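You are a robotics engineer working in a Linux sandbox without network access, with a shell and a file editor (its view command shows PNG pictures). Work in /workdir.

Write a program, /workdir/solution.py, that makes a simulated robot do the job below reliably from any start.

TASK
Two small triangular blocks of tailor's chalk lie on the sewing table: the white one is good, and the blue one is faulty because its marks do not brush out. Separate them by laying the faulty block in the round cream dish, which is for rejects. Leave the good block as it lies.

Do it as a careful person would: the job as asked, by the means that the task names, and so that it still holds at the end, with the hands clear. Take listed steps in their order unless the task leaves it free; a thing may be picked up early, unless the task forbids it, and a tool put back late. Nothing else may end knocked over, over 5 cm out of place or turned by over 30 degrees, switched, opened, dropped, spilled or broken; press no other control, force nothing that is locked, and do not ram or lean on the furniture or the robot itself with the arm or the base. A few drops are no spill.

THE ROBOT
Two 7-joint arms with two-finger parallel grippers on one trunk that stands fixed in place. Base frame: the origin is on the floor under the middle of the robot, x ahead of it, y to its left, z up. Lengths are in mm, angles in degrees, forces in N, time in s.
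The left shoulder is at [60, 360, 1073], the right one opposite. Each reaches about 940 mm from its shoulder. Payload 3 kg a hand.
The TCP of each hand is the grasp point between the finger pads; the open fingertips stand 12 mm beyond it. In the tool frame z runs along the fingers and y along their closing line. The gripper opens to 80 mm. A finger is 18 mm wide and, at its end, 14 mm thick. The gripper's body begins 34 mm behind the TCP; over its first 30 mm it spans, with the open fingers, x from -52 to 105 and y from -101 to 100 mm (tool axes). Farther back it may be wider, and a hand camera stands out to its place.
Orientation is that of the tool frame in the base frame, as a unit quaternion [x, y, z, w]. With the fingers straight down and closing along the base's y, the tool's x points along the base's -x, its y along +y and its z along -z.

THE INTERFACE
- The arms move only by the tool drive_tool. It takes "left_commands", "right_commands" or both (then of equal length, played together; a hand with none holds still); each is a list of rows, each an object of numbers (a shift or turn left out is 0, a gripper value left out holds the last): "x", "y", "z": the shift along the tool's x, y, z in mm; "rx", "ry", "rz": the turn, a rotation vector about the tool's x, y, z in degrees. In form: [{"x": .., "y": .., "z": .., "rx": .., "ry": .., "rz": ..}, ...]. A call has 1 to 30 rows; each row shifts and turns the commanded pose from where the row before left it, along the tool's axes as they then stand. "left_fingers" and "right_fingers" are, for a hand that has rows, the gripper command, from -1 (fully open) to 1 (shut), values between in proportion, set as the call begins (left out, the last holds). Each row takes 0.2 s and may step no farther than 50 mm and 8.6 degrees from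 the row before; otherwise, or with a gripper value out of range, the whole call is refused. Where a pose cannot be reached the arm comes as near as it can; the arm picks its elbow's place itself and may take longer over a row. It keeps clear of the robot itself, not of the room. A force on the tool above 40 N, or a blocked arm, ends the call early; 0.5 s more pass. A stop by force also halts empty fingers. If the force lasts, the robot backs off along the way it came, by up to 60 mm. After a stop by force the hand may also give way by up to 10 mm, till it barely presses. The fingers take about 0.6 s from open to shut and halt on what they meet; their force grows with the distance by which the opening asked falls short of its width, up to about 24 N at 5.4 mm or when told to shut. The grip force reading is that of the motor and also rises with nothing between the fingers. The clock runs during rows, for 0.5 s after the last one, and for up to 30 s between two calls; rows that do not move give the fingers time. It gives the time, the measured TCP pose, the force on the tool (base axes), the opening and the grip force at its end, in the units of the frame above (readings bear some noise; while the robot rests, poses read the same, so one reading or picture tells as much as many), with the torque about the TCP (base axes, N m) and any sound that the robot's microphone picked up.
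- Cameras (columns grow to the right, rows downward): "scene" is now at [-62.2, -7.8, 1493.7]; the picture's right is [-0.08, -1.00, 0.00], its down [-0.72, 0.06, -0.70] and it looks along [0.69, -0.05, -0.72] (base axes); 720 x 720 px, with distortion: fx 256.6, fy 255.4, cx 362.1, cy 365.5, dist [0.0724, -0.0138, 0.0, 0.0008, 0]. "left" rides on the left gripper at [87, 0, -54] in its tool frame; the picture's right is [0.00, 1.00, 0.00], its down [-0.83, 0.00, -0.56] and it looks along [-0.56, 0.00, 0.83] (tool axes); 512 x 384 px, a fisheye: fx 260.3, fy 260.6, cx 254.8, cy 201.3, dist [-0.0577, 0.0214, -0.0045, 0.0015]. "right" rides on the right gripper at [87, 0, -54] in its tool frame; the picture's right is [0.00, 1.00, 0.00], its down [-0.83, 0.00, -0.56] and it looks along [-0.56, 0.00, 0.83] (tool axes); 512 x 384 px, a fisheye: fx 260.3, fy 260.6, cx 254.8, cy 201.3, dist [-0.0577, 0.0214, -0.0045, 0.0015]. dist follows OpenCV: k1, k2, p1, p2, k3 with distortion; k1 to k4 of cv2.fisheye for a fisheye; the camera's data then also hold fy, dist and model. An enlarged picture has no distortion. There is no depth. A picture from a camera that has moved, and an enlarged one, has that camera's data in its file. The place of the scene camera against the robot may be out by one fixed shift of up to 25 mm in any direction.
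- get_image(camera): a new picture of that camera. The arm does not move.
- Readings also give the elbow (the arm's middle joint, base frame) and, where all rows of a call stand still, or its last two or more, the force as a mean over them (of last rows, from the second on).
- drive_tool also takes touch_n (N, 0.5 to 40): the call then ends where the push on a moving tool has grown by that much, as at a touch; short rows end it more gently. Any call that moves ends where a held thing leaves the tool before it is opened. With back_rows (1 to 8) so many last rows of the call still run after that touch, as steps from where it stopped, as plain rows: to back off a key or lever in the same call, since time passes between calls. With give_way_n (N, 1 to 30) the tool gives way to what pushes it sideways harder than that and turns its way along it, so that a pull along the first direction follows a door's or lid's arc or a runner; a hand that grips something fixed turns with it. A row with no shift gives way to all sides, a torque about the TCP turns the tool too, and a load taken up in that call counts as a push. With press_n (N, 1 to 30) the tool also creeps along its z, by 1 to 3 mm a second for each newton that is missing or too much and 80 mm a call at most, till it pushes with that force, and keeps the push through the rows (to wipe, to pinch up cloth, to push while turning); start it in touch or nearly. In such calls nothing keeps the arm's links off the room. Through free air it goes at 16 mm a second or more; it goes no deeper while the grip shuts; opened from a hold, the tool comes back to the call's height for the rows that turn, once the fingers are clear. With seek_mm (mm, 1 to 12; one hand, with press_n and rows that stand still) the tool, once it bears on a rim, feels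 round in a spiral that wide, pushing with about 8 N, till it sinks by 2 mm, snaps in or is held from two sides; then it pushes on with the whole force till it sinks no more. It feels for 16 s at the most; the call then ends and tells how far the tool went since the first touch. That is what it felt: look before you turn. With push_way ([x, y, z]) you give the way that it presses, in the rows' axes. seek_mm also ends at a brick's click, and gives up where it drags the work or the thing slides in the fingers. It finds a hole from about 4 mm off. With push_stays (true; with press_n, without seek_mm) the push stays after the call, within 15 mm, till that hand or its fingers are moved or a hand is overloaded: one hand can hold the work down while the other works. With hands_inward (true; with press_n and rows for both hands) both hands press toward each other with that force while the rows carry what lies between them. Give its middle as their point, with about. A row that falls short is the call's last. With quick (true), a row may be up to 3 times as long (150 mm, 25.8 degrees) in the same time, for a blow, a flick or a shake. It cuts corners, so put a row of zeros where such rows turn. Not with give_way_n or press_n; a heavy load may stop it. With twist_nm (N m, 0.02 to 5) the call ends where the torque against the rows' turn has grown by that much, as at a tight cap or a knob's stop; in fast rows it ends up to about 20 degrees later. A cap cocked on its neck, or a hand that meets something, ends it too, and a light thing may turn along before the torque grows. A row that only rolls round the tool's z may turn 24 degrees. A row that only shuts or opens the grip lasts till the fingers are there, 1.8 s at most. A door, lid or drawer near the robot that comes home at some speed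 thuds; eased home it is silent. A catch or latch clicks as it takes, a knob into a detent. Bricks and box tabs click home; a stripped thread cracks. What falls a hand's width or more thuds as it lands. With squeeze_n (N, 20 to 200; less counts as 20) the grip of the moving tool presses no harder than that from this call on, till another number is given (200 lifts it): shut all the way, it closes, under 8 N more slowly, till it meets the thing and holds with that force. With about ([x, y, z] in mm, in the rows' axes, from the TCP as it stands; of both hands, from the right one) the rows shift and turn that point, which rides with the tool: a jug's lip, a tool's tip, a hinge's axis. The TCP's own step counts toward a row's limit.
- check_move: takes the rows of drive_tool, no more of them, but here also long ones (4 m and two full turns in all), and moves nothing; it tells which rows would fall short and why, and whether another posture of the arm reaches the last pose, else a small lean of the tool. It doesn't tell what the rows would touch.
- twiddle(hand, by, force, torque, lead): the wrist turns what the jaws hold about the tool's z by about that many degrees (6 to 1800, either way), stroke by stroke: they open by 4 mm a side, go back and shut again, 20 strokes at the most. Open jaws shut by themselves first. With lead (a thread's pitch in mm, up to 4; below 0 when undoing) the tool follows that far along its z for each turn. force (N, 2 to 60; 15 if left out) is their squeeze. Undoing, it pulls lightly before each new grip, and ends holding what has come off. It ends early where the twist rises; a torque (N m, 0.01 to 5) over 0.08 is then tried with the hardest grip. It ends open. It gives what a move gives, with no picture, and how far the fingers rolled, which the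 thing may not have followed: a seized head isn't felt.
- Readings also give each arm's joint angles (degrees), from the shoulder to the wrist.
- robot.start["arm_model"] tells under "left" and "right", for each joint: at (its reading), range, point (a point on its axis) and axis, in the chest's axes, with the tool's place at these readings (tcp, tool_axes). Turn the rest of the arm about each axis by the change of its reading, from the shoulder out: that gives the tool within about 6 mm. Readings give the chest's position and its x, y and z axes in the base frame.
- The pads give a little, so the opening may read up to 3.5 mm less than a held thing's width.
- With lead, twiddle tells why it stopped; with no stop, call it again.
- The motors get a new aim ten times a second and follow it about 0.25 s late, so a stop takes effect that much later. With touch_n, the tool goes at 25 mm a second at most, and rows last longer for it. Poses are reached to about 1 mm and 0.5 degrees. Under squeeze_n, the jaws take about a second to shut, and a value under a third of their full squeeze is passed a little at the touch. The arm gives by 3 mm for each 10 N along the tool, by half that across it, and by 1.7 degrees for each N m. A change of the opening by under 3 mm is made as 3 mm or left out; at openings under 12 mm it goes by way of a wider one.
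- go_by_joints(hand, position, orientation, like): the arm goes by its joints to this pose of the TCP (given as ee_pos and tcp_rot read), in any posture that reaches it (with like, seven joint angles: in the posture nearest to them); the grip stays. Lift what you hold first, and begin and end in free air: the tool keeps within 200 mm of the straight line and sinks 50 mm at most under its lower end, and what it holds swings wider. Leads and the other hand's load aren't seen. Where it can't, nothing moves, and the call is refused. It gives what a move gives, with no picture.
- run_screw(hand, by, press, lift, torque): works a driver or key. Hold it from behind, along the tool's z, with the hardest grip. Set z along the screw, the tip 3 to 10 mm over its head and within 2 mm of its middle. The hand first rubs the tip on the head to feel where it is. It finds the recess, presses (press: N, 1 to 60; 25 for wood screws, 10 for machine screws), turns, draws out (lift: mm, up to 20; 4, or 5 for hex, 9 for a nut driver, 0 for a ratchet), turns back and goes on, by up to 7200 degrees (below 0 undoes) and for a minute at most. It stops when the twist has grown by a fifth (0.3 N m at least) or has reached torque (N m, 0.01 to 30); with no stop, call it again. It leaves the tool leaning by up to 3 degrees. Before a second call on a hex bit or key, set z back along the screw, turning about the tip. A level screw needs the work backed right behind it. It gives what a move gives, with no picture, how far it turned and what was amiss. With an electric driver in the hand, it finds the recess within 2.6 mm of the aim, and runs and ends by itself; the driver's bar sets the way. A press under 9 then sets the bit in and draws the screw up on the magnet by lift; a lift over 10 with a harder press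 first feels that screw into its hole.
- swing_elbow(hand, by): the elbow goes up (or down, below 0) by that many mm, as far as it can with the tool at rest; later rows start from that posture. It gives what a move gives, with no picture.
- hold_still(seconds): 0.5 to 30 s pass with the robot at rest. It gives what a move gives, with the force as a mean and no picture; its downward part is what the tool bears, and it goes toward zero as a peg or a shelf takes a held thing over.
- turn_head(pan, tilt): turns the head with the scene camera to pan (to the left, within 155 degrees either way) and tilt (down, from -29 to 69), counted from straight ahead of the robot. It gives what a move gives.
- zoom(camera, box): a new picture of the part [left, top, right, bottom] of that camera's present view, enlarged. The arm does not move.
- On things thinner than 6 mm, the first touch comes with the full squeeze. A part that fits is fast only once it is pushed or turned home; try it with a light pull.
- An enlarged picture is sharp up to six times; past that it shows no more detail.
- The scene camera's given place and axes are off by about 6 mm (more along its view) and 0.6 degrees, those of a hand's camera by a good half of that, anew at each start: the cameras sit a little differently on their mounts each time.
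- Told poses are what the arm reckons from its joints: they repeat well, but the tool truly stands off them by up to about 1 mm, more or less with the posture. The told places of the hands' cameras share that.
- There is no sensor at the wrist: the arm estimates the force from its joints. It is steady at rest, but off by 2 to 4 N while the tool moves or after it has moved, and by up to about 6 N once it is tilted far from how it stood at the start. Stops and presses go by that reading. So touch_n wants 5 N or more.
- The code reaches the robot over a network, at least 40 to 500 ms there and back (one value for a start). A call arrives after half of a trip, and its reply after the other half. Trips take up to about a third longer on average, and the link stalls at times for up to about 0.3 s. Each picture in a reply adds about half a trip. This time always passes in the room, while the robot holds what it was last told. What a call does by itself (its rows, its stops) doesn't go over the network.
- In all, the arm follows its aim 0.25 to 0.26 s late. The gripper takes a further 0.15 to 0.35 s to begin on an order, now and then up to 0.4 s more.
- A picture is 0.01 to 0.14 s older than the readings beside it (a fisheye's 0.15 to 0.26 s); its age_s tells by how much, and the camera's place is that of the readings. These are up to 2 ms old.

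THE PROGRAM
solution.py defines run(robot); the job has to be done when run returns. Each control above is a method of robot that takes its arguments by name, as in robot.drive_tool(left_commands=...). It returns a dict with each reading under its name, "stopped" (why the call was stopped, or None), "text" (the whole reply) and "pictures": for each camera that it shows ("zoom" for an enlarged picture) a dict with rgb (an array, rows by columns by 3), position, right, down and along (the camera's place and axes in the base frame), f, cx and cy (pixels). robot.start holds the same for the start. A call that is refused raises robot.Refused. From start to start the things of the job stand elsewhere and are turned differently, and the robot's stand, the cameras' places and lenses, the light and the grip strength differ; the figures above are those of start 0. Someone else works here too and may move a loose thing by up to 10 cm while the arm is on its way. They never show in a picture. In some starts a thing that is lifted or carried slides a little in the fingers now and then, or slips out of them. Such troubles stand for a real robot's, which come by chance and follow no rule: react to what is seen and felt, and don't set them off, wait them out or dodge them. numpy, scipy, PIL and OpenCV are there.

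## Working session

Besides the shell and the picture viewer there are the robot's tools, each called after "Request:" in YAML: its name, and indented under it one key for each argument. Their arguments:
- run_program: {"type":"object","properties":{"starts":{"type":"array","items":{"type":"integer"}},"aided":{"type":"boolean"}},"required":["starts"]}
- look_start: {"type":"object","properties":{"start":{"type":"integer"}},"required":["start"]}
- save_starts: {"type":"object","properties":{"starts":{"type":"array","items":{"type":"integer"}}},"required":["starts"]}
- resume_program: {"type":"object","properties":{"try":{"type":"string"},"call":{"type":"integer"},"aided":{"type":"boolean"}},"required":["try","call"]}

Start 0 reads:
t: 0.0
left_ee_pos: [569.8, 178.9, 1042.7]
left_tcp_rot: [0.0, 1.0, 0.0, 0.0]
left_wrist_force: [0.0, 0.0, 0.0]
left_wrist_torque: [0.0, 0.0, 0.0]
left_opening: 80.1
left_gripper_force: 0.0
left_joint angles: [14.9, 0.5, 4.6, 122.3, 0.0, 57.2, 19.5]
left_elbow: [141.1, 332.0, 1387.9]
right_ee_pos: [506.4, -295.6, 1064.8]
right_tcp_rot: [0.0, 1.0, 0.0, 0.0]
right_wrist_force: [0.0, 0.0, 0.0]
right_wrist_torque: [0.0, 0.0, 0.0]
right_opening: 80.1
right_gripper_force: 0.0
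right_joint angles: [3.2, -16.1, 4.8, 137.2, 1.5, 58.9, 7.0]
right_elbow: [51.0, -354.0, 1399.0]
chest position: [0.0, 0.1, 1073.1]
chest axes: [[1.0, -0.0002, 0.0], [0.0002, 1.0, 0.0], [0.0, 0.0, 1.0]]
head pan, tilt: [-4.4, 45.9]
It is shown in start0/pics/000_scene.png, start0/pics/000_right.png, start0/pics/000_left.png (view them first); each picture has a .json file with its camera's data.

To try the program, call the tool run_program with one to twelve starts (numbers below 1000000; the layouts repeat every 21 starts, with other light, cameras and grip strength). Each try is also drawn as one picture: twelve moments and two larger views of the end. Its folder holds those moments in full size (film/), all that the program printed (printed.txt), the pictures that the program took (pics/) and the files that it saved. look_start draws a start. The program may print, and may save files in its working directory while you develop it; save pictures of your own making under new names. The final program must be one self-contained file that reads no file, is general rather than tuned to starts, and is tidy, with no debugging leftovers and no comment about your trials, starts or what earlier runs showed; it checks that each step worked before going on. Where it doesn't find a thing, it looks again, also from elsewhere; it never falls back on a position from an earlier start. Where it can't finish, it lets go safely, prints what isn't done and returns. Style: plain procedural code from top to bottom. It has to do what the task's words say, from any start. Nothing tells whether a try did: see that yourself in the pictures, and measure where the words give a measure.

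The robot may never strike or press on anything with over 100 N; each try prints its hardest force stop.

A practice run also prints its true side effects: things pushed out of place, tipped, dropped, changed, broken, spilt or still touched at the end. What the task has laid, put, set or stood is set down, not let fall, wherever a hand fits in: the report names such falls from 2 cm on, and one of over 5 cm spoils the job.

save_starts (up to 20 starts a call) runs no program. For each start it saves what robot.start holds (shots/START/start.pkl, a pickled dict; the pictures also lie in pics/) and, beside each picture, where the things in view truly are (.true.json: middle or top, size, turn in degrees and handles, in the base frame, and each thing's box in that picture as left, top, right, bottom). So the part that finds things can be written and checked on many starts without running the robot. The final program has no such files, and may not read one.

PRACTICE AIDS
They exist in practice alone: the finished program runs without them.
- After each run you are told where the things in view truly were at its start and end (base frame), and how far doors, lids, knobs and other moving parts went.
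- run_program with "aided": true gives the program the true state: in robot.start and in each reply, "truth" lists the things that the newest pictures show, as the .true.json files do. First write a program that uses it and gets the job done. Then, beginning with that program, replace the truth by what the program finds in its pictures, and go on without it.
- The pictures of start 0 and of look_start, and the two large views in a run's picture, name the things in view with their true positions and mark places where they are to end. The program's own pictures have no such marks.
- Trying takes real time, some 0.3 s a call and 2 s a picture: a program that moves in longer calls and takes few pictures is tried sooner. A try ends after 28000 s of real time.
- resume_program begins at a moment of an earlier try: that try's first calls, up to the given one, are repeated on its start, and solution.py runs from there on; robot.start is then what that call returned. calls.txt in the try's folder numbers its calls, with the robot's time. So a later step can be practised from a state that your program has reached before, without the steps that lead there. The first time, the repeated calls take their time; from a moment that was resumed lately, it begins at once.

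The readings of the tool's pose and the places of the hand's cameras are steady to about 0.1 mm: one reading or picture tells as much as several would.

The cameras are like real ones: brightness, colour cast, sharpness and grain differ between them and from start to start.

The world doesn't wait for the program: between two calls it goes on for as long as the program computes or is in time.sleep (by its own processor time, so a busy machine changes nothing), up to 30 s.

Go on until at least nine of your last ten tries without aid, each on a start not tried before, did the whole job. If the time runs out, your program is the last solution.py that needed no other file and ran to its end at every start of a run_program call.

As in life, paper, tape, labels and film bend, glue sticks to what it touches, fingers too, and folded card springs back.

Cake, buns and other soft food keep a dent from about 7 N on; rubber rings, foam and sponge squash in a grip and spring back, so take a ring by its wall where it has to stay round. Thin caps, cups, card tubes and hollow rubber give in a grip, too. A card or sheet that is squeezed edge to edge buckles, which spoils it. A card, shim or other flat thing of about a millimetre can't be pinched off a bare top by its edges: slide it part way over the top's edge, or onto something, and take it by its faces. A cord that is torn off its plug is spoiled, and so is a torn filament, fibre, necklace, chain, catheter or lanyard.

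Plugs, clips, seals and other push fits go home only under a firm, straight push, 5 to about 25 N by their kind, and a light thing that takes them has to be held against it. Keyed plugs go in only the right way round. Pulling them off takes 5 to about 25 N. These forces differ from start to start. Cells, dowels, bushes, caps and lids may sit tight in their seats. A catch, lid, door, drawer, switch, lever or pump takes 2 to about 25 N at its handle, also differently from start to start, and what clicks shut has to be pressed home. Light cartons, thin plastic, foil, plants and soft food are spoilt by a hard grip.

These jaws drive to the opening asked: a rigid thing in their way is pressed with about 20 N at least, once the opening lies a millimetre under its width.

```bash
cd /workdir; ls -R . | head -50; cat start0/pics/*.json; nproc; python3 -c "import cv2,scipy,numpy;print(cv2.__version__,scipy.__version__,numpy.__version__)"
```

```text
.:
pics
start0

./pics:

./start0:
pics

./start0/pics:
000_left.json
000_left.png
000_right.json
000_right.png
000_scene.json
000_scene.png
{"position": [482.3, 179.3, 1095.3], "right": [-0.0005, 1.0, -0.0002], "down": [0.827, 0.0004, 0.5622], "along": [0.5622, 0.0001, -0.827], "f": 260.3, "cx": 254.8, "cy": 201.3, "fy": 260.6, "dist": [-0.0577, 0.0214, -0.0045, 0.0015], "model": "fisheye", "age_s": 0.244}{"position": [419.8, -296.3, 1119.0], "right": [-0.0015, 1.0, -0.0002], "down": [0.8269, 0.0013, 0.5623], "along": [0.5623, 0.0006, -0.8269], "f": 260.3, "cx": 254.8, "cy": 201.3, "fy": 260.6, "dist": [-0.0577, 0.0214, -0.0045, 0.0015], "model": "fisheye", "age_s": 0.229}{"position": [-62.2, -7.8, 1493.7], "right": [-0.0772, -0.997, 0.0], "down": [-0.7154, 0.0554, -0.6965], "along": [0.6944, -0.0538, -0.7176], "f": 256.6, "cx": 362.1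, "cy": 365.5, "fy": 255.4, "dist": [0.0724, -0.0138, 0.0, 0.0008, 0], "model": "radial", "age_s": 0.087}2
4.12.0 1.16.1 2.3.5
```

View /workdir/start0/pics/000_scene.png

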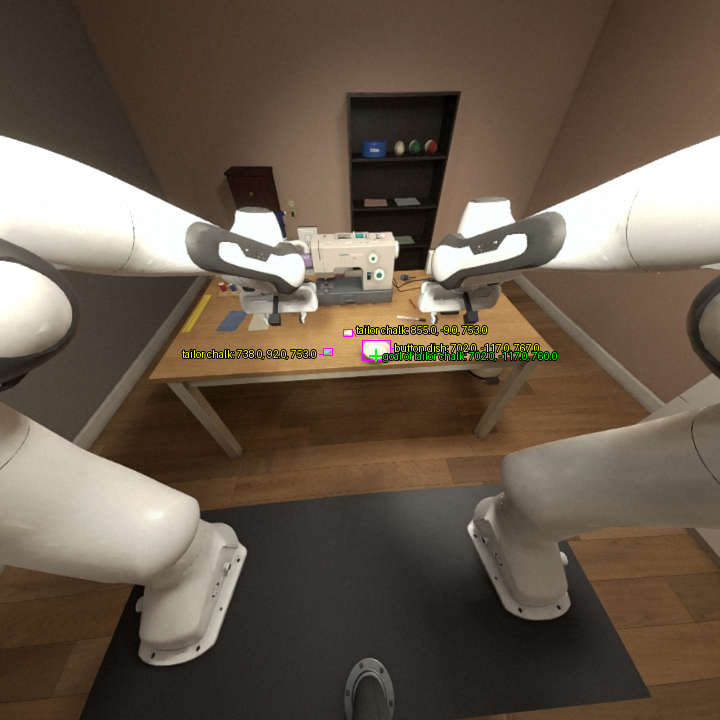

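View /workdir/start0/pics/000_right.png

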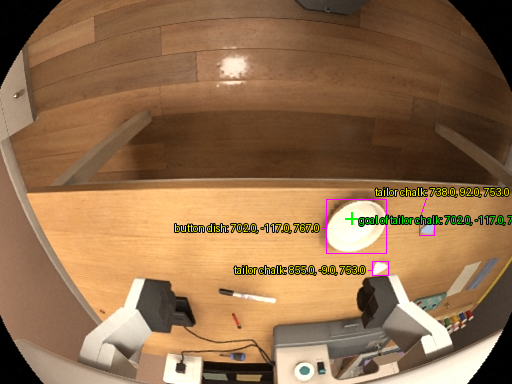

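View /workdir/start0/pics/000_left.png

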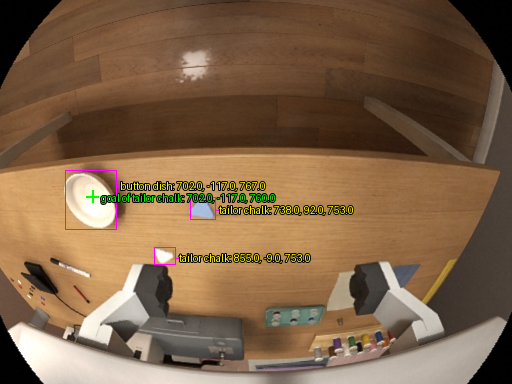

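Request:
save_starts:
  starts: [0,1,2,3,4,5,6,7,8,9,10,11,12,13,14,15,16,17,18,19]

```text
shots/0: start.pkl, pics/000_scene.true.json, pics/000_right.true.json, pics/000_left.true.json
shots/1: start.pkl, pics/000_scene.true.json, pics/000_right.true.json, pics/000_left.true.json
shots/2: start.pkl, pics/000_scene.true.json, pics/000_right.true.json, pics/000_left.true.json
shots/3: start.pkl, pics/000_scene.true.json, pics/000_right.true.json, pics/000_left.true.json
shots/4: start.pkl, pics/000_scene.true.json, pics/000_right.true.json, pics/000_left.true.json
shots/5: start.pkl, pics/000_scene.true.json, pics/000_right.true.json, pics/000_left.true.json
shots/6: start.pkl, pics/000_scene.true.json, pics/000_right.true.json, pics/000_left.true.json
shots/7: start.pkl, pics/000_scene.true.json, pics/000_right.true.json, pics/000_left.true.json
shots/8: start.pkl, pics/000_scene.true.json, pics/000_right.true.json, pics/000_left.true.json
shots/9: start.pkl, pics/000_scene.true.json, pics/000_right.true.json, pics/000_left.true.json
shots/10: start.pkl, pics/000_scene.true.json, pics/000_right.true.json, pics/000_left.true.json
shots/11: start.pkl, pics/000_scene.true.json, pics/000_right.true.json, pics/000_left.true.json
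shots/12: start.pkl, pics/000_scene.true.json, pics/000_right.true.json, pics/000_left.true.json
shots/13: start.pkl, pics/000_scene.true.json, pics/000_right.true.json, pics/000_left.true.json
shots/14: start.pkl, pics/000_scene.true.json, pics/000_right.true.json, pics/000_left.true.json
shots/15: start.pkl, pics/000_scene.true.json, pics/000_right.true.json, pics/000_left.true.json
shots/16: start.pkl, pics/000_scene.true.json, pics/000_right.true.json, pics/000_left.true.json
shots/17: start.pkl, pics/000_scene.true.json, pics/000_right.true.json, pics/000_left.true.json
shots/18: start.pkl, pics/000_scene.true.json, pics/000_right.true.json, pics/000_left.true.json
shots/19: start.pkl, pics/000_scene.true.json, pics/000_right.true.json, pics/000_left.true.json
```

```bash
cd /workdir; ls shots/0/pics; cat shots/0/pics/*.true.json; python3 -c "
import pickle
d=pickle.load(open('shots/0/start.pkl','rb'))
for k,v in d.items():
    if k=='pictures':
        for c,p in v.items(): print(c,{a:(b if a!='rgb' else (b.shape,b.dtype)) for a,b in p.items()})
    else: print(repr(k),repr(v))
"
```

```text
000_left.json
000_left.png
000_left.true.json
000_right.json
000_right.png
000_right.true.json
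000_scene.json
000_scene.png
000_scene.true.json
{"time_s": 0.0, "things": [{"name": "tailor chalk", "centre": [738.0, 92.0, 753.0], "size": [42.0, 39.0, 7.0], "yaw": -41.0, "tilt": 0, "foot_top_z": [750.0, 757.0], "box": [190, 197, 215, 219]}, {"name": "button dish", "centre": [702.0, -117.0, 767.0], "size": [116.0, 113.0, 34.0], "yaw": -16.0, "tilt": 0, "foot_top_z": [750.0, 784.0], "box": [65, 170, 116, 229]}, {"name": "tailor chalk", "centre": [855.0, -9.0, 753.0], "size": [42.0, 39.0, 7.0], "yaw": -113.0, "tilt": 0, "foot_top_z": [750.0, 757.0], "box": [154, 247, 175, 264]}]}{"time_s": 0.0, "things": [{"name": "tailor chalk", "centre": [738.0, 92.0, 753.0], "size": [42.0, 39.0, 7.0], "yaw": -41.0, "tilt": 0, "foot_top_z": [750.0, 757.0], "box": [419, 219, 434, 235]}, {"name": "button dish", "centre": [702.0, -117.0, 767.0], "size": [116.0, 113.0, 34.0], "yaw": -16.0, "tilt": 0, "foot_top_z": [750.0, 784.0], "box": [326, 199, 386, 253]}, {"name": "tailor chalk", "centre": [855.0, -9.0, 753.0], "size": [42.0, 39.0, 7.0], "yaw": -113.0, "tilt": 0, "foot_top_z": [750.0, 757.0], "box": [372, 261, 388, 275]}]}{"time_s": 0.0, "things": [{"name": "tailor chalk", "centre": [738.0, 92.0, 753.0], "size": [42.0, 39.0, 7.0], "yaw": -41.0, "tilt": 0, "foot_top_z": [750.0, 757.0], "box": [323, 348, 332, 355]}, {"name": "button dish", "centre": [702.0, -117.0, 767.0], "size": [116.0, 113.0, 34.0], "yaw": -16.0, "tilt": 0, "foot_top_z": [750.0, 784.0], "box": [362, 340, 390, 360]}, {"name": "tailor chalk", "centre": [855.0, -9.0, 753.0], "size": [42.0, 39.0, 7.0], "yaw": -113.0, "tilt": 0, "foot_top_z": [750.0, 757.0], "box": [343, 329, 352, 336]}]}'stopped' None
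'text' 't: 0.0\nleft_ee_pos: [569.8, 178.9, 1042.7]\nleft_tcp_rot: [0.0, 1.0, 0.0, 0.0]\nleft_wrist_force: [0.0, 0.0, 0.0]\nleft_wrist_torque: [0.0, 0.0, 0.0]\nleft_opening: 80.1\nleft_gripper_force: 0.0\nleft_joint angles: [14.9, 0.5, 4.6, 122.3, 0.0, 57.2, 19.5]\nleft_elbow: [141.1, 332.0, 1387.9]\nright_ee_pos: [506.4, -295.6, 1064.8]\nright_tcp_rot: [0.0, 1.0, 0.0, 0.0]\nright_wrist_force: [0.0, 0.0, 0.0]\nright_wrist_torque: [0.0, 0.0, 0.0]\nright_opening: 80.1\nright_gripper_force: 0.0\nright_joint angles: [3.2, -16.1, 4.8, 137.2, 1.5, 58.9, 7.0]\nright_elbow: [51.0, -354.0, 1399.0]\nchest position: [0.0, 0.1, 1073.1]\nchest axes: [[1.0, -0.0002, 0.0], [0.0002, 1.0, 0.0], [0.0, 0.0, 1.0]]\nhead pan, tilt: [-4.4, 45.9]'
't' 0.0
'left_ee_pos' [569.8, 178.9, 1042.7]
'left_tcp_rot' [0.0, 1.0, 0.0, 0.0]
'left_wrist_force' [0.0, 0.0, 0.0]
'left_wrist_torque' [0.0, 0.0, 0.0]
'left_opening' 80.1
'left_gripper_force' 0.0
'left_joint angles' [14.9, 0.5, 4.6, 122.3, 0.0, 57.2, 19.5]
'left_elbow' [141.1, 332.0, 1387.9]
'right_ee_pos' [506.4, -295.6, 1064.8]
'right_tcp_rot' [0.0, 1.0, 0.0, 0.0]
'right_wrist_force' [0.0, 0.0, 0.0]
'right_wrist_torque' [0.0, 0.0, 0.0]
'right_opening' 80.1
'right_gripper_force' 0.0
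'right_joint angles' [3.2, -16.1, 4.8, 137.2, 1.5, 58.9, 7.0]
'right_elbow' [51.0, -354.0, 1399.0]
'chest position' [0.0, 0.1, 1073.1]
'chest axes' [[1.0, -0.0002, 0.0], [0.0002, 1.0, 0.0], [0.0, 0.0, 1.0]]
'head pan, tilt' [-4.4, 45.9]
scene {'position': array([ -62.2,   -7.8, 1493.7]), 'right': array([-0.0772, -0.997 ,  0.    ]), 'down': array([-0.7154,  0.0554, -0.6965]), 'along': array([ 0.6944, -0.0538, -0.7176]), 'f': 256.6, 'cx': 362.1, 'cy': 365.5, 'fy': 255.4, 'dist': array([ 0.0724, -0.0138,  0.    ,  0.0008,  0.    ]), 'model': 'radial', 'age_s': 0.087, 'rgb': ((720, 720, 3), dtype('uint8'))}
right {'position': array([ 419.8, -296.3, 1119. ]), 'right': array([-1.5e-03,  1.0e+00, -2.0e-04]), 'down': array([0.8269, 0.0013, 0.5623]), 'along': array([ 5.623e-01,  6.000e-04, -8.269e-01]), 'f': 260.3, 'cx': 254.8, 'cy': 201.3, 'fy': 260.6, 'dist': array([-0.0577,  0.0214, -0.0045,  0.0015]), 'model': 'fisheye', 'age_s': 0.229, 'rgb': ((384, 512, 3), dtype('uint8'))}
left {'position': array([ 482.3,  179.3, 1095.3]), 'right': array([-5.e-04,  1.e+00, -2.e-04]), 'down': array([8.270e-01, 4.000e-04, 5.622e-01]), 'along': array([ 5.622e-01,  1.000e-04, -8.270e-01]), 'f': 260.3, 'cx': 254.8, 'cy': 201.3, 'fy': 260.6, 'dist': array([-0.0577,  0.0214, -0.0045,  0.0015]), 'model': 'fisheye', 'age_s': 0.244, 'rgb': ((384, 512, 3), dtype('uint8'))}
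'arm_model' {'left': {'at': [14.93, 0.52, 4.61, 122.26, -0.05, 57.21, 19.54], 'range': [[-164.0, 164.0], [-99.0, 99.0], [-164.0, 164.0], [6.0, 174.0], [-164.0, 164.0], [-33.0, 179.0], [-209.0, 119.0]], 'point': [[60.0, 360.0, 0.0], [60.0, 360.0, 0.0], [62.8, 359.3, 316.0], [140.5, 331.7, 315.2], [486.8, 208.7, 176.7], [486.8, 208.7, 176.7], [569.8, 179.2, 69.7]], 'axis': [[0.0, 0.0, -1.0], [0.2576, 0.9662, 0.0], [-0.0087, 0.0023, -1.0], [0.3344, 0.9424, -0.0007], [-0.7922, 0.2815, 0.5414], [0.3348, 0.9423, -0.0001], [-0.0001, 0.0001, 1.0]], 'slides': [False, False, False, False, False, False, False], 'tcp': [569.8, 179.2, -30.3], 'tool_axes': [[-1.0, 0.0004, -0.0001], [0.0004, 1.0, -0.0001], [0.0001, -0.0001, -1.0]]}, 'right': {'at': [3.22, -16.15, 4.77, 137.21, 1.55, 58.89, 6.97], 'range': [[-164.0, 164.0], [-99.0, 99.0], [-164.0, 164.0], [6.0, 174.0], [-164.0, 164.0], [-33.0, 179.0], [-209.0, 119.0]], 'point': [[60.0, -360.0, 0.0], [60.0, -360.0, 0.0], [-27.8, -364.9, 303.5], [50.7, -353.7, 326.4], [419.1, -306.1, 198.7], [419.1, -306.1, 198.7], [506.4, -295.4, 91.7]], 'axis': [[0.0, 0.0, 1.0], [-0.0562, 0.9984, 0.0], [-0.2777, -0.0156, 0.9605], [-0.1358, 0.9905, -0.0231], [0.8499, 0.1045, -0.5165], [-0.122, 0.9925, 0.0], [0.0002, 0.0, -1.0]], 'slides': [False, False, False, False, False, False, False], 'tcp': [506.4, -295.4, -8.3], 'tool_axes': [[-1.0, -0.0006, -0.0002], [-0.0006, 1.0, 0.0], [0.0002, 0.0, -1.0]]}}
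```

Request:
save_starts:
  starts: [20,21,22,23,24,25,26,27,28,29,30,31,32,33,34,35,36,37,38,39]

```text
shots/20: start.pkl, pics/000_scene.true.json, pics/000_right.true.json, pics/000_left.true.json
shots/21: start.pkl, pics/000_scene.true.json, pics/000_right.true.json, pics/000_left.true.json
shots/22: start.pkl, pics/000_scene.true.json, pics/000_right.true.json, pics/000_left.true.json
shots/23: start.pkl, pics/000_scene.true.json, pics/000_right.true.json, pics/000_left.true.json
shots/24: start.pkl, pics/000_scene.true.json, pics/000_right.true.json, pics/000_left.true.json
shots/25: start.pkl, pics/000_scene.true.json, pics/000_right.true.json, pics/000_left.true.json
shots/26: start.pkl, pics/000_scene.true.json, pics/000_right.true.json, pics/000_left.true.json
shots/27: start.pkl, pics/000_scene.true.json, pics/000_right.true.json, pics/000_left.true.json
shots/28: start.pkl, pics/000_scene.true.json, pics/000_right.true.json, pics/000_left.true.json
shots/29: start.pkl, pics/000_scene.true.json, pics/000_right.true.json, pics/000_left.true.json
shots/30: start.pkl, pics/000_scene.true.json, pics/000_right.true.json, pics/000_left.true.json
shots/31: start.pkl, pics/000_scene.true.json, pics/000_right.true.json, pics/000_left.true.json
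shots/32: start.pkl, pics/000_scene.true.json, pics/000_right.true.json, pics/000_left.true.json
shots/33: start.pkl, pics/000_scene.true.json, pics/000_right.true.json, pics/000_left.true.json
shots/34: start.pkl, pics/000_scene.true.json, pics/000_right.true.json, pics/000_left.true.json
shots/35: start.pkl, pics/000_scene.true.json, pics/000_right.true.json, pics/000_left.true.json
shots/36: start.pkl, pics/000_scene.true.json, pics/000_right.true.json, pics/000_left.true.json
shots/37: start.pkl, pics/000_scene.true.json, pics/000_right.true.json, pics/000_left.true.json
shots/38: start.pkl, pics/000_scene.true.json, pics/000_right.true.json, pics/000_left.true.json
shots/39: start.pkl, pics/000_scene.true.json, pics/000_right.true.json, pics/000_left.true.json
```

```bash
cd /workdir; mkdir -p dev; cat > dev/list.py <<'E'
import pickle,json,numpy as np
from PIL import Image
for s in range(40):
    d=pickle.load(open(f'shots/{s}/start.pkl','rb'))
    th={}
    for c in ['scene','left','right']:
        for t in json.load(open(f'shots/{s}/pics/000_{c}.true.json'))['things']:
            th.setdefault(tuple(t['centre']),[t,''])[1]+=c[0]
    print(s,d['left_ee_pos'],d['right_ee_pos'],d['head pan, tilt'],d['chest position'],d['pictures']['scene']['position'])
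    for k,(t,c) in th.items(): print('    ',t['name'],k,t['size'],t['yaw'],t['foot_top_z'],c)
for g in range(4):
    im=Image.new('RGB',(1536,384*5+0))
    for i in range(5):
        s=g*5+i+1
        d=pickle.load(open(f'shots/{s}/start.pkl','rb'))['pictures']
        im.paste(Image.fromarray(d['scene']['rgb']).crop((160,180,560,480)).resize((512,384)),(0,384*i))
        im.paste(Image.fromarray(d['left']['rgb']),(512,384*i))
        im.paste(Image.fromarray(d['right']['rgb']),(1024,384*i))
    im.save(f'dev/g{g}.png')
E
python3 dev/list.py
```

```text
0 [569.8, 178.9, 1042.7] [506.4, -295.6, 1064.8] [-4.4, 45.9] [0.0, 0.1, 1073.1] [ -62.2   -7.8 1493.7]
     tailor chalk (738.0, 92.0, 753.0) [42.0, 39.0, 7.0] -41.0 [750.0, 757.0] slr
     button dish (702.0, -117.0, 767.0) [116.0, 113.0, 34.0] -16.0 [750.0, 784.0] slr
     tailor chalk (855.0, -9.0, 753.0) [42.0, 39.0, 7.0] -113.0 [750.0, 757.0] slr
1 [538.5, 189.3, 1019.2] [587.0, -186.3, 1096.5] [12.7, 37.9] [0.0, -0.1, 1073.1] [ -56.    24.3 1508.6]
     tailor chalk (818.0, 44.0, 753.0) [42.0, 39.0, 7.0] 46.0 [750.0, 757.0] slr
     button dish (670.0, -19.0, 767.0) [116.0, 113.0, 34.0] 90.0 [750.0, 784.0] slr
     tailor chalk (671.0, 473.0, 753.0) [42.0, 39.0, 7.0] 151.0 [750.0, 757.0] slr
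2 [448.6, 518.5, 1009.6] [478.6, -423.8, 1032.2] [-3.2, 48.7] [-0.1, -0.1, 1073.0] [ -65.6   -5.6 1488.7]
     tailor chalk (732.0, 135.0, 753.0) [42.0, 39.0, 7.0] -48.0 [750.0, 757.0] slr
     button dish (727.0, -480.0, 767.0) [116.0, 113.0, 34.0] -104.0 [750.0, 784.0] slr
     tailor chalk (664.0, -204.0, 753.0) [42.0, 39.0, 7.0] -127.0 [750.0, 757.0] slr
3 [426.1, 565.6, 1055.1] [432.4, -276.7, 1083.9] [-6.6, 42.9] [0.3, -0.1, 1073.0] [ -59.2  -12.2 1499. ]
     tailor chalk (641.0, 40.0, 753.0) [42.0, 39.0, 7.0] -28.0 [750.0, 757.0] slr
     button dish (725.0, -272.0, 767.0) [116.0, 113.0, 34.0] -12.0 [750.0, 784.0] slr
     tailor chalk (740.0, 261.0, 753.0) [42.0, 39.0, 7.0] -113.0 [750.0, 757.0] slr
4 [626.7, 159.6, 1016.0] [481.1, -364.4, 1044.5] [6.5, 44.0] [-0.1, 0.1, 1072.9] [ -60.4   11.7 1497.1]
     tailor chalk (704.0, 143.0, 753.0) [42.0, 39.0, 7.0] -143.0 [750.0, 757.0] slr
     button dish (807.0, -273.0, 767.0) [116.0, 113.0, 34.0] -93.0 [750.0, 784.0] slr
     tailor chalk (718.0, 460.0, 753.0) [42.0, 39.0, 7.0] -84.0 [750.0, 757.0] slr
5 [570.4, 328.1, 1088.3] [629.8, -179.8, 1077.8] [-6.4, 36.5] [-0.1, 0.1, 1073.1] [ -52.7  -12.5 1511.3]
     tailor chalk (698.0, 172.0, 753.0) [42.0, 39.0, 7.0] -162.0 [750.0, 757.0] slr
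     button dish (741.0, -3.0, 767.0) [116.0, 113.0, 34.0] 151.0 [750.0, 784.0] slr
     tailor chalk (786.0, 196.0, 753.0) [42.0, 39.0, 7.0] 33.0 [750.0, 757.0] slr
     felt pen (932.0, -258.0, 756.0) [11.0, 11.0, 122.0] -18.0 [749.0, 763.0] slr
     pen cap (914.0, -317.0, 757.0) [13.0, 14.0, 34.0] -18.0 [749.0, 765.0] slr
6 [550.4, 310.5, 1092.9] [492.1, -200.1, 1035.3] [7.5, 28.1] [0.1, -0.0, 1073.0] [ -46.7   15.4 1528.1]
     tailor chalk (852.0, 230.0, 753.0) [42.0, 39.0, 7.0] -136.0 [750.0, 757.0] slr
     button dish (817.0, 22.0, 767.0) [116.0, 113.0, 34.0] 95.0 [750.0, 784.0] slr
     tailor chalk (685.0, 342.0, 753.0) [42.0, 39.0, 7.0] 10.0 [750.0, 757.0] slr
7 [573.6, 28.4, 1024.7] [453.1, -421.9, 1014.9] [-14.6, 50.2] [-0.1, -0.0, 1073.0] [ -70.6  -24.2 1486. ]
     tailor chalk (696.0, 8.0, 753.0) [42.0, 39.0, 7.0] -169.0 [750.0, 757.0] slr
     button dish (745.0, -346.0, 767.0) [116.0, 113.0, 34.0] 69.0 [750.0, 784.0] slr
     tailor chalk (867.0, 368.0, 753.0) [42.0, 39.0, 7.0] 110.0 [750.0, 757.0] slr
8 [428.0, 322.1, 1011.6] [481.4, -61.7, 1030.1] [18.1, 49.6] [0.1, 0.2, 1072.9] [ -71.5   30.2 1487.1]
     tailor chalk (620.0, 256.0, 753.0) [42.0, 39.0, 7.0] 84.0 [750.0, 757.0] slr
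     button dish (789.0, 100.0, 767.0) [116.0, 113.0, 34.0] 166.0 [750.0, 784.0] slr
     tailor chalk (738.0, 339.0, 753.0) [42.0, 39.0, 7.0] -48.0 [750.0, 757.0] slr
9 [624.6, 280.8, 1007.3] [596.1, -284.1, 1044.6] [7.7, 53.1] [0.0, 0.1, 1073.0] [ -72.3   12.4 1481.4]
     tailor chalk (662.0, 314.0, 753.0) [42.0, 39.0, 7.0] -67.0 [750.0, 757.0] slr
     button dish (786.0, -131.0, 767.0) [116.0, 113.0, 34.0] -125.0 [750.0, 784.0] slr
     tailor chalk (857.0, 304.0, 753.0) [42.0, 39.0, 7.0] -88.0 [750.0, 757.0] slr
     pen cap (914.0, -317.0, 757.0) [13.0, 14.0, 34.0] -18.0 [749.0, 765.0] slr
     felt pen (932.0, -259.0, 756.0) [11.0, 11.0, 122.0] -18.0 [749.0, 763.0] slr
10 [659.9, 154.8, 1052.5] [546.2, -298.7, 1015.7] [-3.8, 52.6] [-0.0, 0.0, 1073.0] [ -70.9   -6.3 1482.1]
     tailor chalk (795.0, 85.0, 753.0) [42.0, 39.0, 7.0] 40.0 [750.0, 757.0] slr
     button dish (702.0, -128.0, 767.0) [116.0, 113.0, 34.0] -70.0 [750.0, 784.0] slr
     tailor chalk (779.0, -10.0, 753.0) [42.0, 39.0, 7.0] -102.0 [750.0, 757.0] slr
     pen cap (864.0, -317.0, 757.0) [13.0, 14.0, 34.0] -18.0 [749.0, 765.0] slr
     felt pen (882.0, -258.0, 756.0) [11.0, 11.0, 122.0] -18.0 [749.0, 763.0] slr
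11 [407.6, 46.1, 1090.1] [427.1, -393.4, 994.7] [-2.5, 36.6] [0.1, 0.1, 1073.1] [ -52.2   -4.9 1511. ]
     tailor chalk (851.0, -203.0, 753.0) [42.0, 39.0, 7.0] -62.0 [750.0, 757.0] slr
     button dish (692.0, -182.0, 767.0) [116.0, 113.0, 34.0] -95.0 [750.0, 784.0] slr
     tailor chalk (668.0, 282.0, 753.0) [42.0, 39.0, 7.0] -111.0 [750.0, 757.0] slr
12 [639.9, 14.8, 1088.3] [380.8, -463.4, 1001.2] [-21.2, 50.7] [0.1, -0.1, 1073.0] [ -74.6  -34.7 1485.3]
     tailor chalk (744.0, -203.0, 753.0) [42.0, 39.0, 7.0] 109.0 [750.0, 757.0] slr
     button dish (659.0, -366.0, 767.0) [116.0, 113.0, 34.0] -114.0 [750.0, 784.0] slr
     tailor chalk (801.0, -42.0, 753.0) [42.0, 39.0, 7.0] -75.0 [750.0, 757.0] slrTraceback (most recent call last):
  File "/workdir/dev/list.py", line 10, in <module>
    for k,(t,c) in th.items(): print('    ',t['name'],k,t['size'],t['yaw'],t['foot_top_z'],c)
                                                        ~^^^^^^^^
KeyError: 'size'
```

View /workdir/dev/g0.png

```text
The path /workdir/dev/g0.png does not exist. Please provide a valid path.
```

```bash
cd /workdir; sed -i "s/t\['size'\],t\['yaw'\],t\['foot_top_z'\]/t.get('size'),t.get('yaw'),t.get('foot_top_z')/" dev/list.py; python3 dev/list.py | sed -n '55,125p'
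```

```text
12 [639.9, 14.8, 1088.3] [380.8, -463.4, 1001.2] [-21.2, 50.7] [0.1, -0.1, 1073.0] [ -74.6  -34.7 1485.3]
     tailor chalk (744.0, -203.0, 753.0) [42.0, 39.0, 7.0] 109.0 [750.0, 757.0] slr
     button dish (659.0, -366.0, 767.0) [116.0, 113.0, 34.0] -114.0 [750.0, 784.0] slr
     tailor chalk (801.0, -42.0, 753.0) [42.0, 39.0, 7.0] -75.0 [750.0, 757.0] slr
     stitch length dial (1044.0, -41.0, 984.0) None None None slr
     reverse lever (1045.0, -24.0, 910.0) None None None slr
13 [586.3, 358.4, 1069.6] [586.5, -150.8, 1016.3] [15.4, 38.0] [0.0, 0.0, 1073.0] [ -57.2   29.3 1508.4]
     tailor chalk (873.0, 333.0, 753.0) [42.0, 39.0, 7.0] -96.0 [750.0, 757.0] slr
     button dish (737.0, -34.0, 767.0) [116.0, 113.0, 34.0] 143.0 [750.0, 784.0] slr
     tailor chalk (745.0, 494.0, 753.0) [42.0, 39.0, 7.0] 134.0 [750.0, 757.0] slr
     pen cap (914.0, -267.0, 757.0) [13.0, 14.0, 34.0] -18.0 [749.0, 765.0] slr
     felt pen (932.0, -209.0, 756.0) [11.0, 11.0, 122.0] -18.0 [749.0, 763.0] slr
14 [592.0, 252.2, 1090.0] [469.3, -230.0, 1035.5] [-1.1, 32.5] [0.0, -0.1, 1072.9] [ -48.7   -2.2 1519. ]
     tailor chalk (712.0, 102.0, 753.0) [42.0, 39.0, 7.0] -17.0 [750.0, 757.0] slr
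     button dish (704.0, -129.0, 767.0) [116.0, 113.0, 34.0] 120.0 [750.0, 784.0] slr
     tailor chalk (788.0, 41.0, 753.0) [42.0, 39.0, 7.0] -125.0 [750.0, 757.0] slr
15 [529.1, 304.7, 1046.7] [661.1, -131.0, 1003.0] [25.0, 52.9] [-0.0, 0.0, 1072.9] [ -79.9   39.2 1481.8]
     tailor chalk (839.0, 224.0, 753.0) [42.0, 39.0, 7.0] -132.0 [750.0, 757.0] slr
     button dish (765.0, 54.0, 767.0) [116.0, 113.0, 34.0] -160.0 [750.0, 784.0] slr
     tailor chalk (621.0, 450.0, 753.0) [42.0, 39.0, 7.0] -73.0 [750.0, 757.0] slr
     felt pen (882.0, -308.0, 756.0) [11.0, 11.0, 122.0] -18.0 [749.0, 763.0] slr
     stitch length dial (1044.0, -141.0, 984.0) None None None slr
     reverse lever (1045.0, -124.0, 910.0) None None None slr
     pen cap (864.0, -367.0, 757.0) [13.0, 14.0, 34.0] -18.0 [749.0, 765.0] slr
     stitch selector dial (1043.0, -172.0, 904.0) None None None slr
     needle position dial (1071.0, -33.0, 1020.0) None None None slr
16 [600.0, 169.1, 1038.6] [523.8, -285.5, 1018.5] [-3.9, 41.6] [-0.1, 0.2, 1073.0] [ -57.2   -7.2 1501.5]
     tailor chalk (746.0, 70.0, 753.0) [42.0, 39.0, 7.0] -17.0 [750.0, 757.0] slr
     button dish (700.0, -221.0, 767.0) [116.0, 113.0, 34.0] -113.0 [750.0, 784.0] slr
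     tailor chalk (720.0, 145.0, 753.0) [42.0, 39.0, 7.0] -100.0 [750.0, 757.0] slr
17 [406.7, 54.0, 1077.1] [450.9, -293.5, 1064.6] [-25.0, 28.6] [-0.0, 0.0, 1072.9] [ -57.   -49.9 1527.1]
     tailor chalk (748.0, -55.0, 753.0) [42.0, 39.0, 7.0] 152.0 [750.0, 757.0] slr
     button dish (779.0, -249.0, 767.0) [116.0, 113.0, 34.0] 120.0 [750.0, 784.0] slr
     tailor chalk (828.0, -63.0, 753.0) [42.0, 39.0, 7.0] -83.0 [750.0, 757.0] slr
18 [569.7, 27.3, 1095.3] [444.3, -419.0, 1085.9] [2.2, 39.6] [0.1, -0.0, 1072.9] [ -55.     4.2 1505.2]
     tailor chalk (721.0, -4.0, 753.0) [42.0, 39.0, 7.0] 84.0 [750.0, 757.0] slr
     button dish (667.0, -297.0, 767.0) [116.0, 113.0, 34.0] -87.0 [750.0, 784.0] slr
     tailor chalk (670.0, 115.0, 753.0) [42.0, 39.0, 7.0] 13.0 [750.0, 757.0] slr
19 [519.1, 376.3, 1058.6] [627.8, -201.6, 1041.9] [11.0, 51.6] [0.2, 0.1, 1073.0] [ -71.    18.1 1483.9]
     tailor chalk (881.0, 336.0, 753.0) [42.0, 39.0, 7.0] -38.0 [750.0, 757.0] slr
     button dish (719.0, 19.0, 767.0) [116.0, 113.0, 34.0] -149.0 [750.0, 784.0] slr
     tailor chalk (679.0, 389.0, 753.0) [42.0, 39.0, 7.0] -63.0 [750.0, 757.0] slr
     pen cap (914.0, -317.0, 757.0) [13.0, 14.0, 34.0] -18.0 [749.0, 765.0] slr
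     felt pen (932.0, -258.0, 756.0) [11.0, 11.0, 122.0] -18.0 [749.0, 763.0] slr
20 [500.3, 191.4, 1061.6] [542.1, -226.2, 1033.8] [17.4, 44.2] [-0.1, -0.1, 1073.0] [ -64.7   31.1 1496.6]
     tailor chalk (803.0, 161.0, 753.0) [42.0, 39.0, 7.0] 89.0 [750.0, 757.0] slr
     button dish (765.0, -16.0, 767.0) [116.0, 113.0, 34.0] 44.0 [750.0, 784.0] slr
     tailor chalk (741.0, 227.0, 753.0) [42.0, 39.0, 7.0] 83.0 [750.0, 757.0] slr
21 [646.2, 227.0, 1091.7] [481.6, -209.9, 1038.3] [5.1, 43.0] [-0.1, -0.0, 1072.9] [ -58.9    9.4 1498.9]
     tailor chalk (738.0, 92.0, 753.0) [42.0, 39.0, 7.0] -41.0 [750.0, 757.0] slr
     button dish (702.0, -117.0, 767.0) [116.0, 113.0, 34.0] -16.0 [750.0, 784.0] slr
     tailor chalk (855.0, -9.0, 753.0) [42.0, 39.0, 7.0] -113.0 [750.0, 757.0] slr
22 [592.3, 260.8, 1056.7] [594.7, -240.2, 1094.3] [16.8, 38.5] [-0.0, 0.1, 1073.0] [ -58.6   31.9 1507.3]
     tailor chalk (818.0, 44.0, 753.0) [42.0, 39.0, 7.0] 46.0 [750.0, 757.0] slr
     button dish (670.0, -19.0, 767.0) [116.0, 113.0, 34.0] 90.0 [750.0, 784.0] slr
     tailor chalk (671.0, 473.0, 753.0) [42.0, 39.0, 7.0] 151.0 [750.0, 757.0] slr
     pen cap (864.0, -317.0, 757.0) [13.0, 14.0, 34.0] -18.0 [749.0, 765.0] slr
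     felt pen (882.0, -258.0, 756.0) [11.0, 11.0, 122.0] -18.0 [749.0, 763.0] slr
23 [520.6, -21.4, 1010.6] [474.3, -376.1, 997.9] [-15.2, 42.6] [0.2, -0.0, 1073.1] [ -61.9  -27.8 1499.6]
     tailor chalk (732.0, 135.0, 753.0) [42.0, 39.0, 7.0] -48.0 [750.0, 757.0] slr
     button dish (727.0, -480.0, 767.0) [116.0, 113.0, 34.0] -104.0 [750.0, 784.0] slr
     tailor chalk (664.0, -204.0, 753.0) [42.0, 39.0, 7.0] -127.0 [750.0, 757.0] slr
24 [483.5, 41.6, 998.8] [486.2, -430.4, 999.4] [3.9, 36.4] [-0.2, 0.2, 1073.0] [ -52.2    7.6 1511.4]
     tailor chalk (641.0, 40.0, 753.0) [42.0, 39.0, 7.0] -28.0 [750.0, 757.0] slr
     button dish (725.0, -272.0, 767.0) [116.0, 113.0, 34.0] -12.0 [750.0, 784.0] slr
     tailor chalk (740.0, 261.0, 753.0) [42.0, 39.0, 7.0] -113.0 [750.0, 757.0] slr
25 [669.0, 137.5, 1059.3] [578.2, -370.7, 1034.8] [9.2, 38.2] [0.1, -0.0, 1073.0] [ -55.    17.7 1507.9]
     tailor chalk (704.0, 143.0, 753.0) [42.0, 39.0, 7.0] -143.0 [750.0, 757.0] slr
     button dish (807.0, -273.0, 767.0) [116.0, 113.0, 34.0] -93.0 [750.0, 784.0] slr
     tailor chalk (718.0, 460.0, 753.0) [42.0, 39.0, 7.0] -84.0 [750.0, 757.0] slr
     pen cap (914.0, -267.0, 757.0) [13.0, 14.0, 34.0] -18.0 [749.0, 765.0] slr
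```

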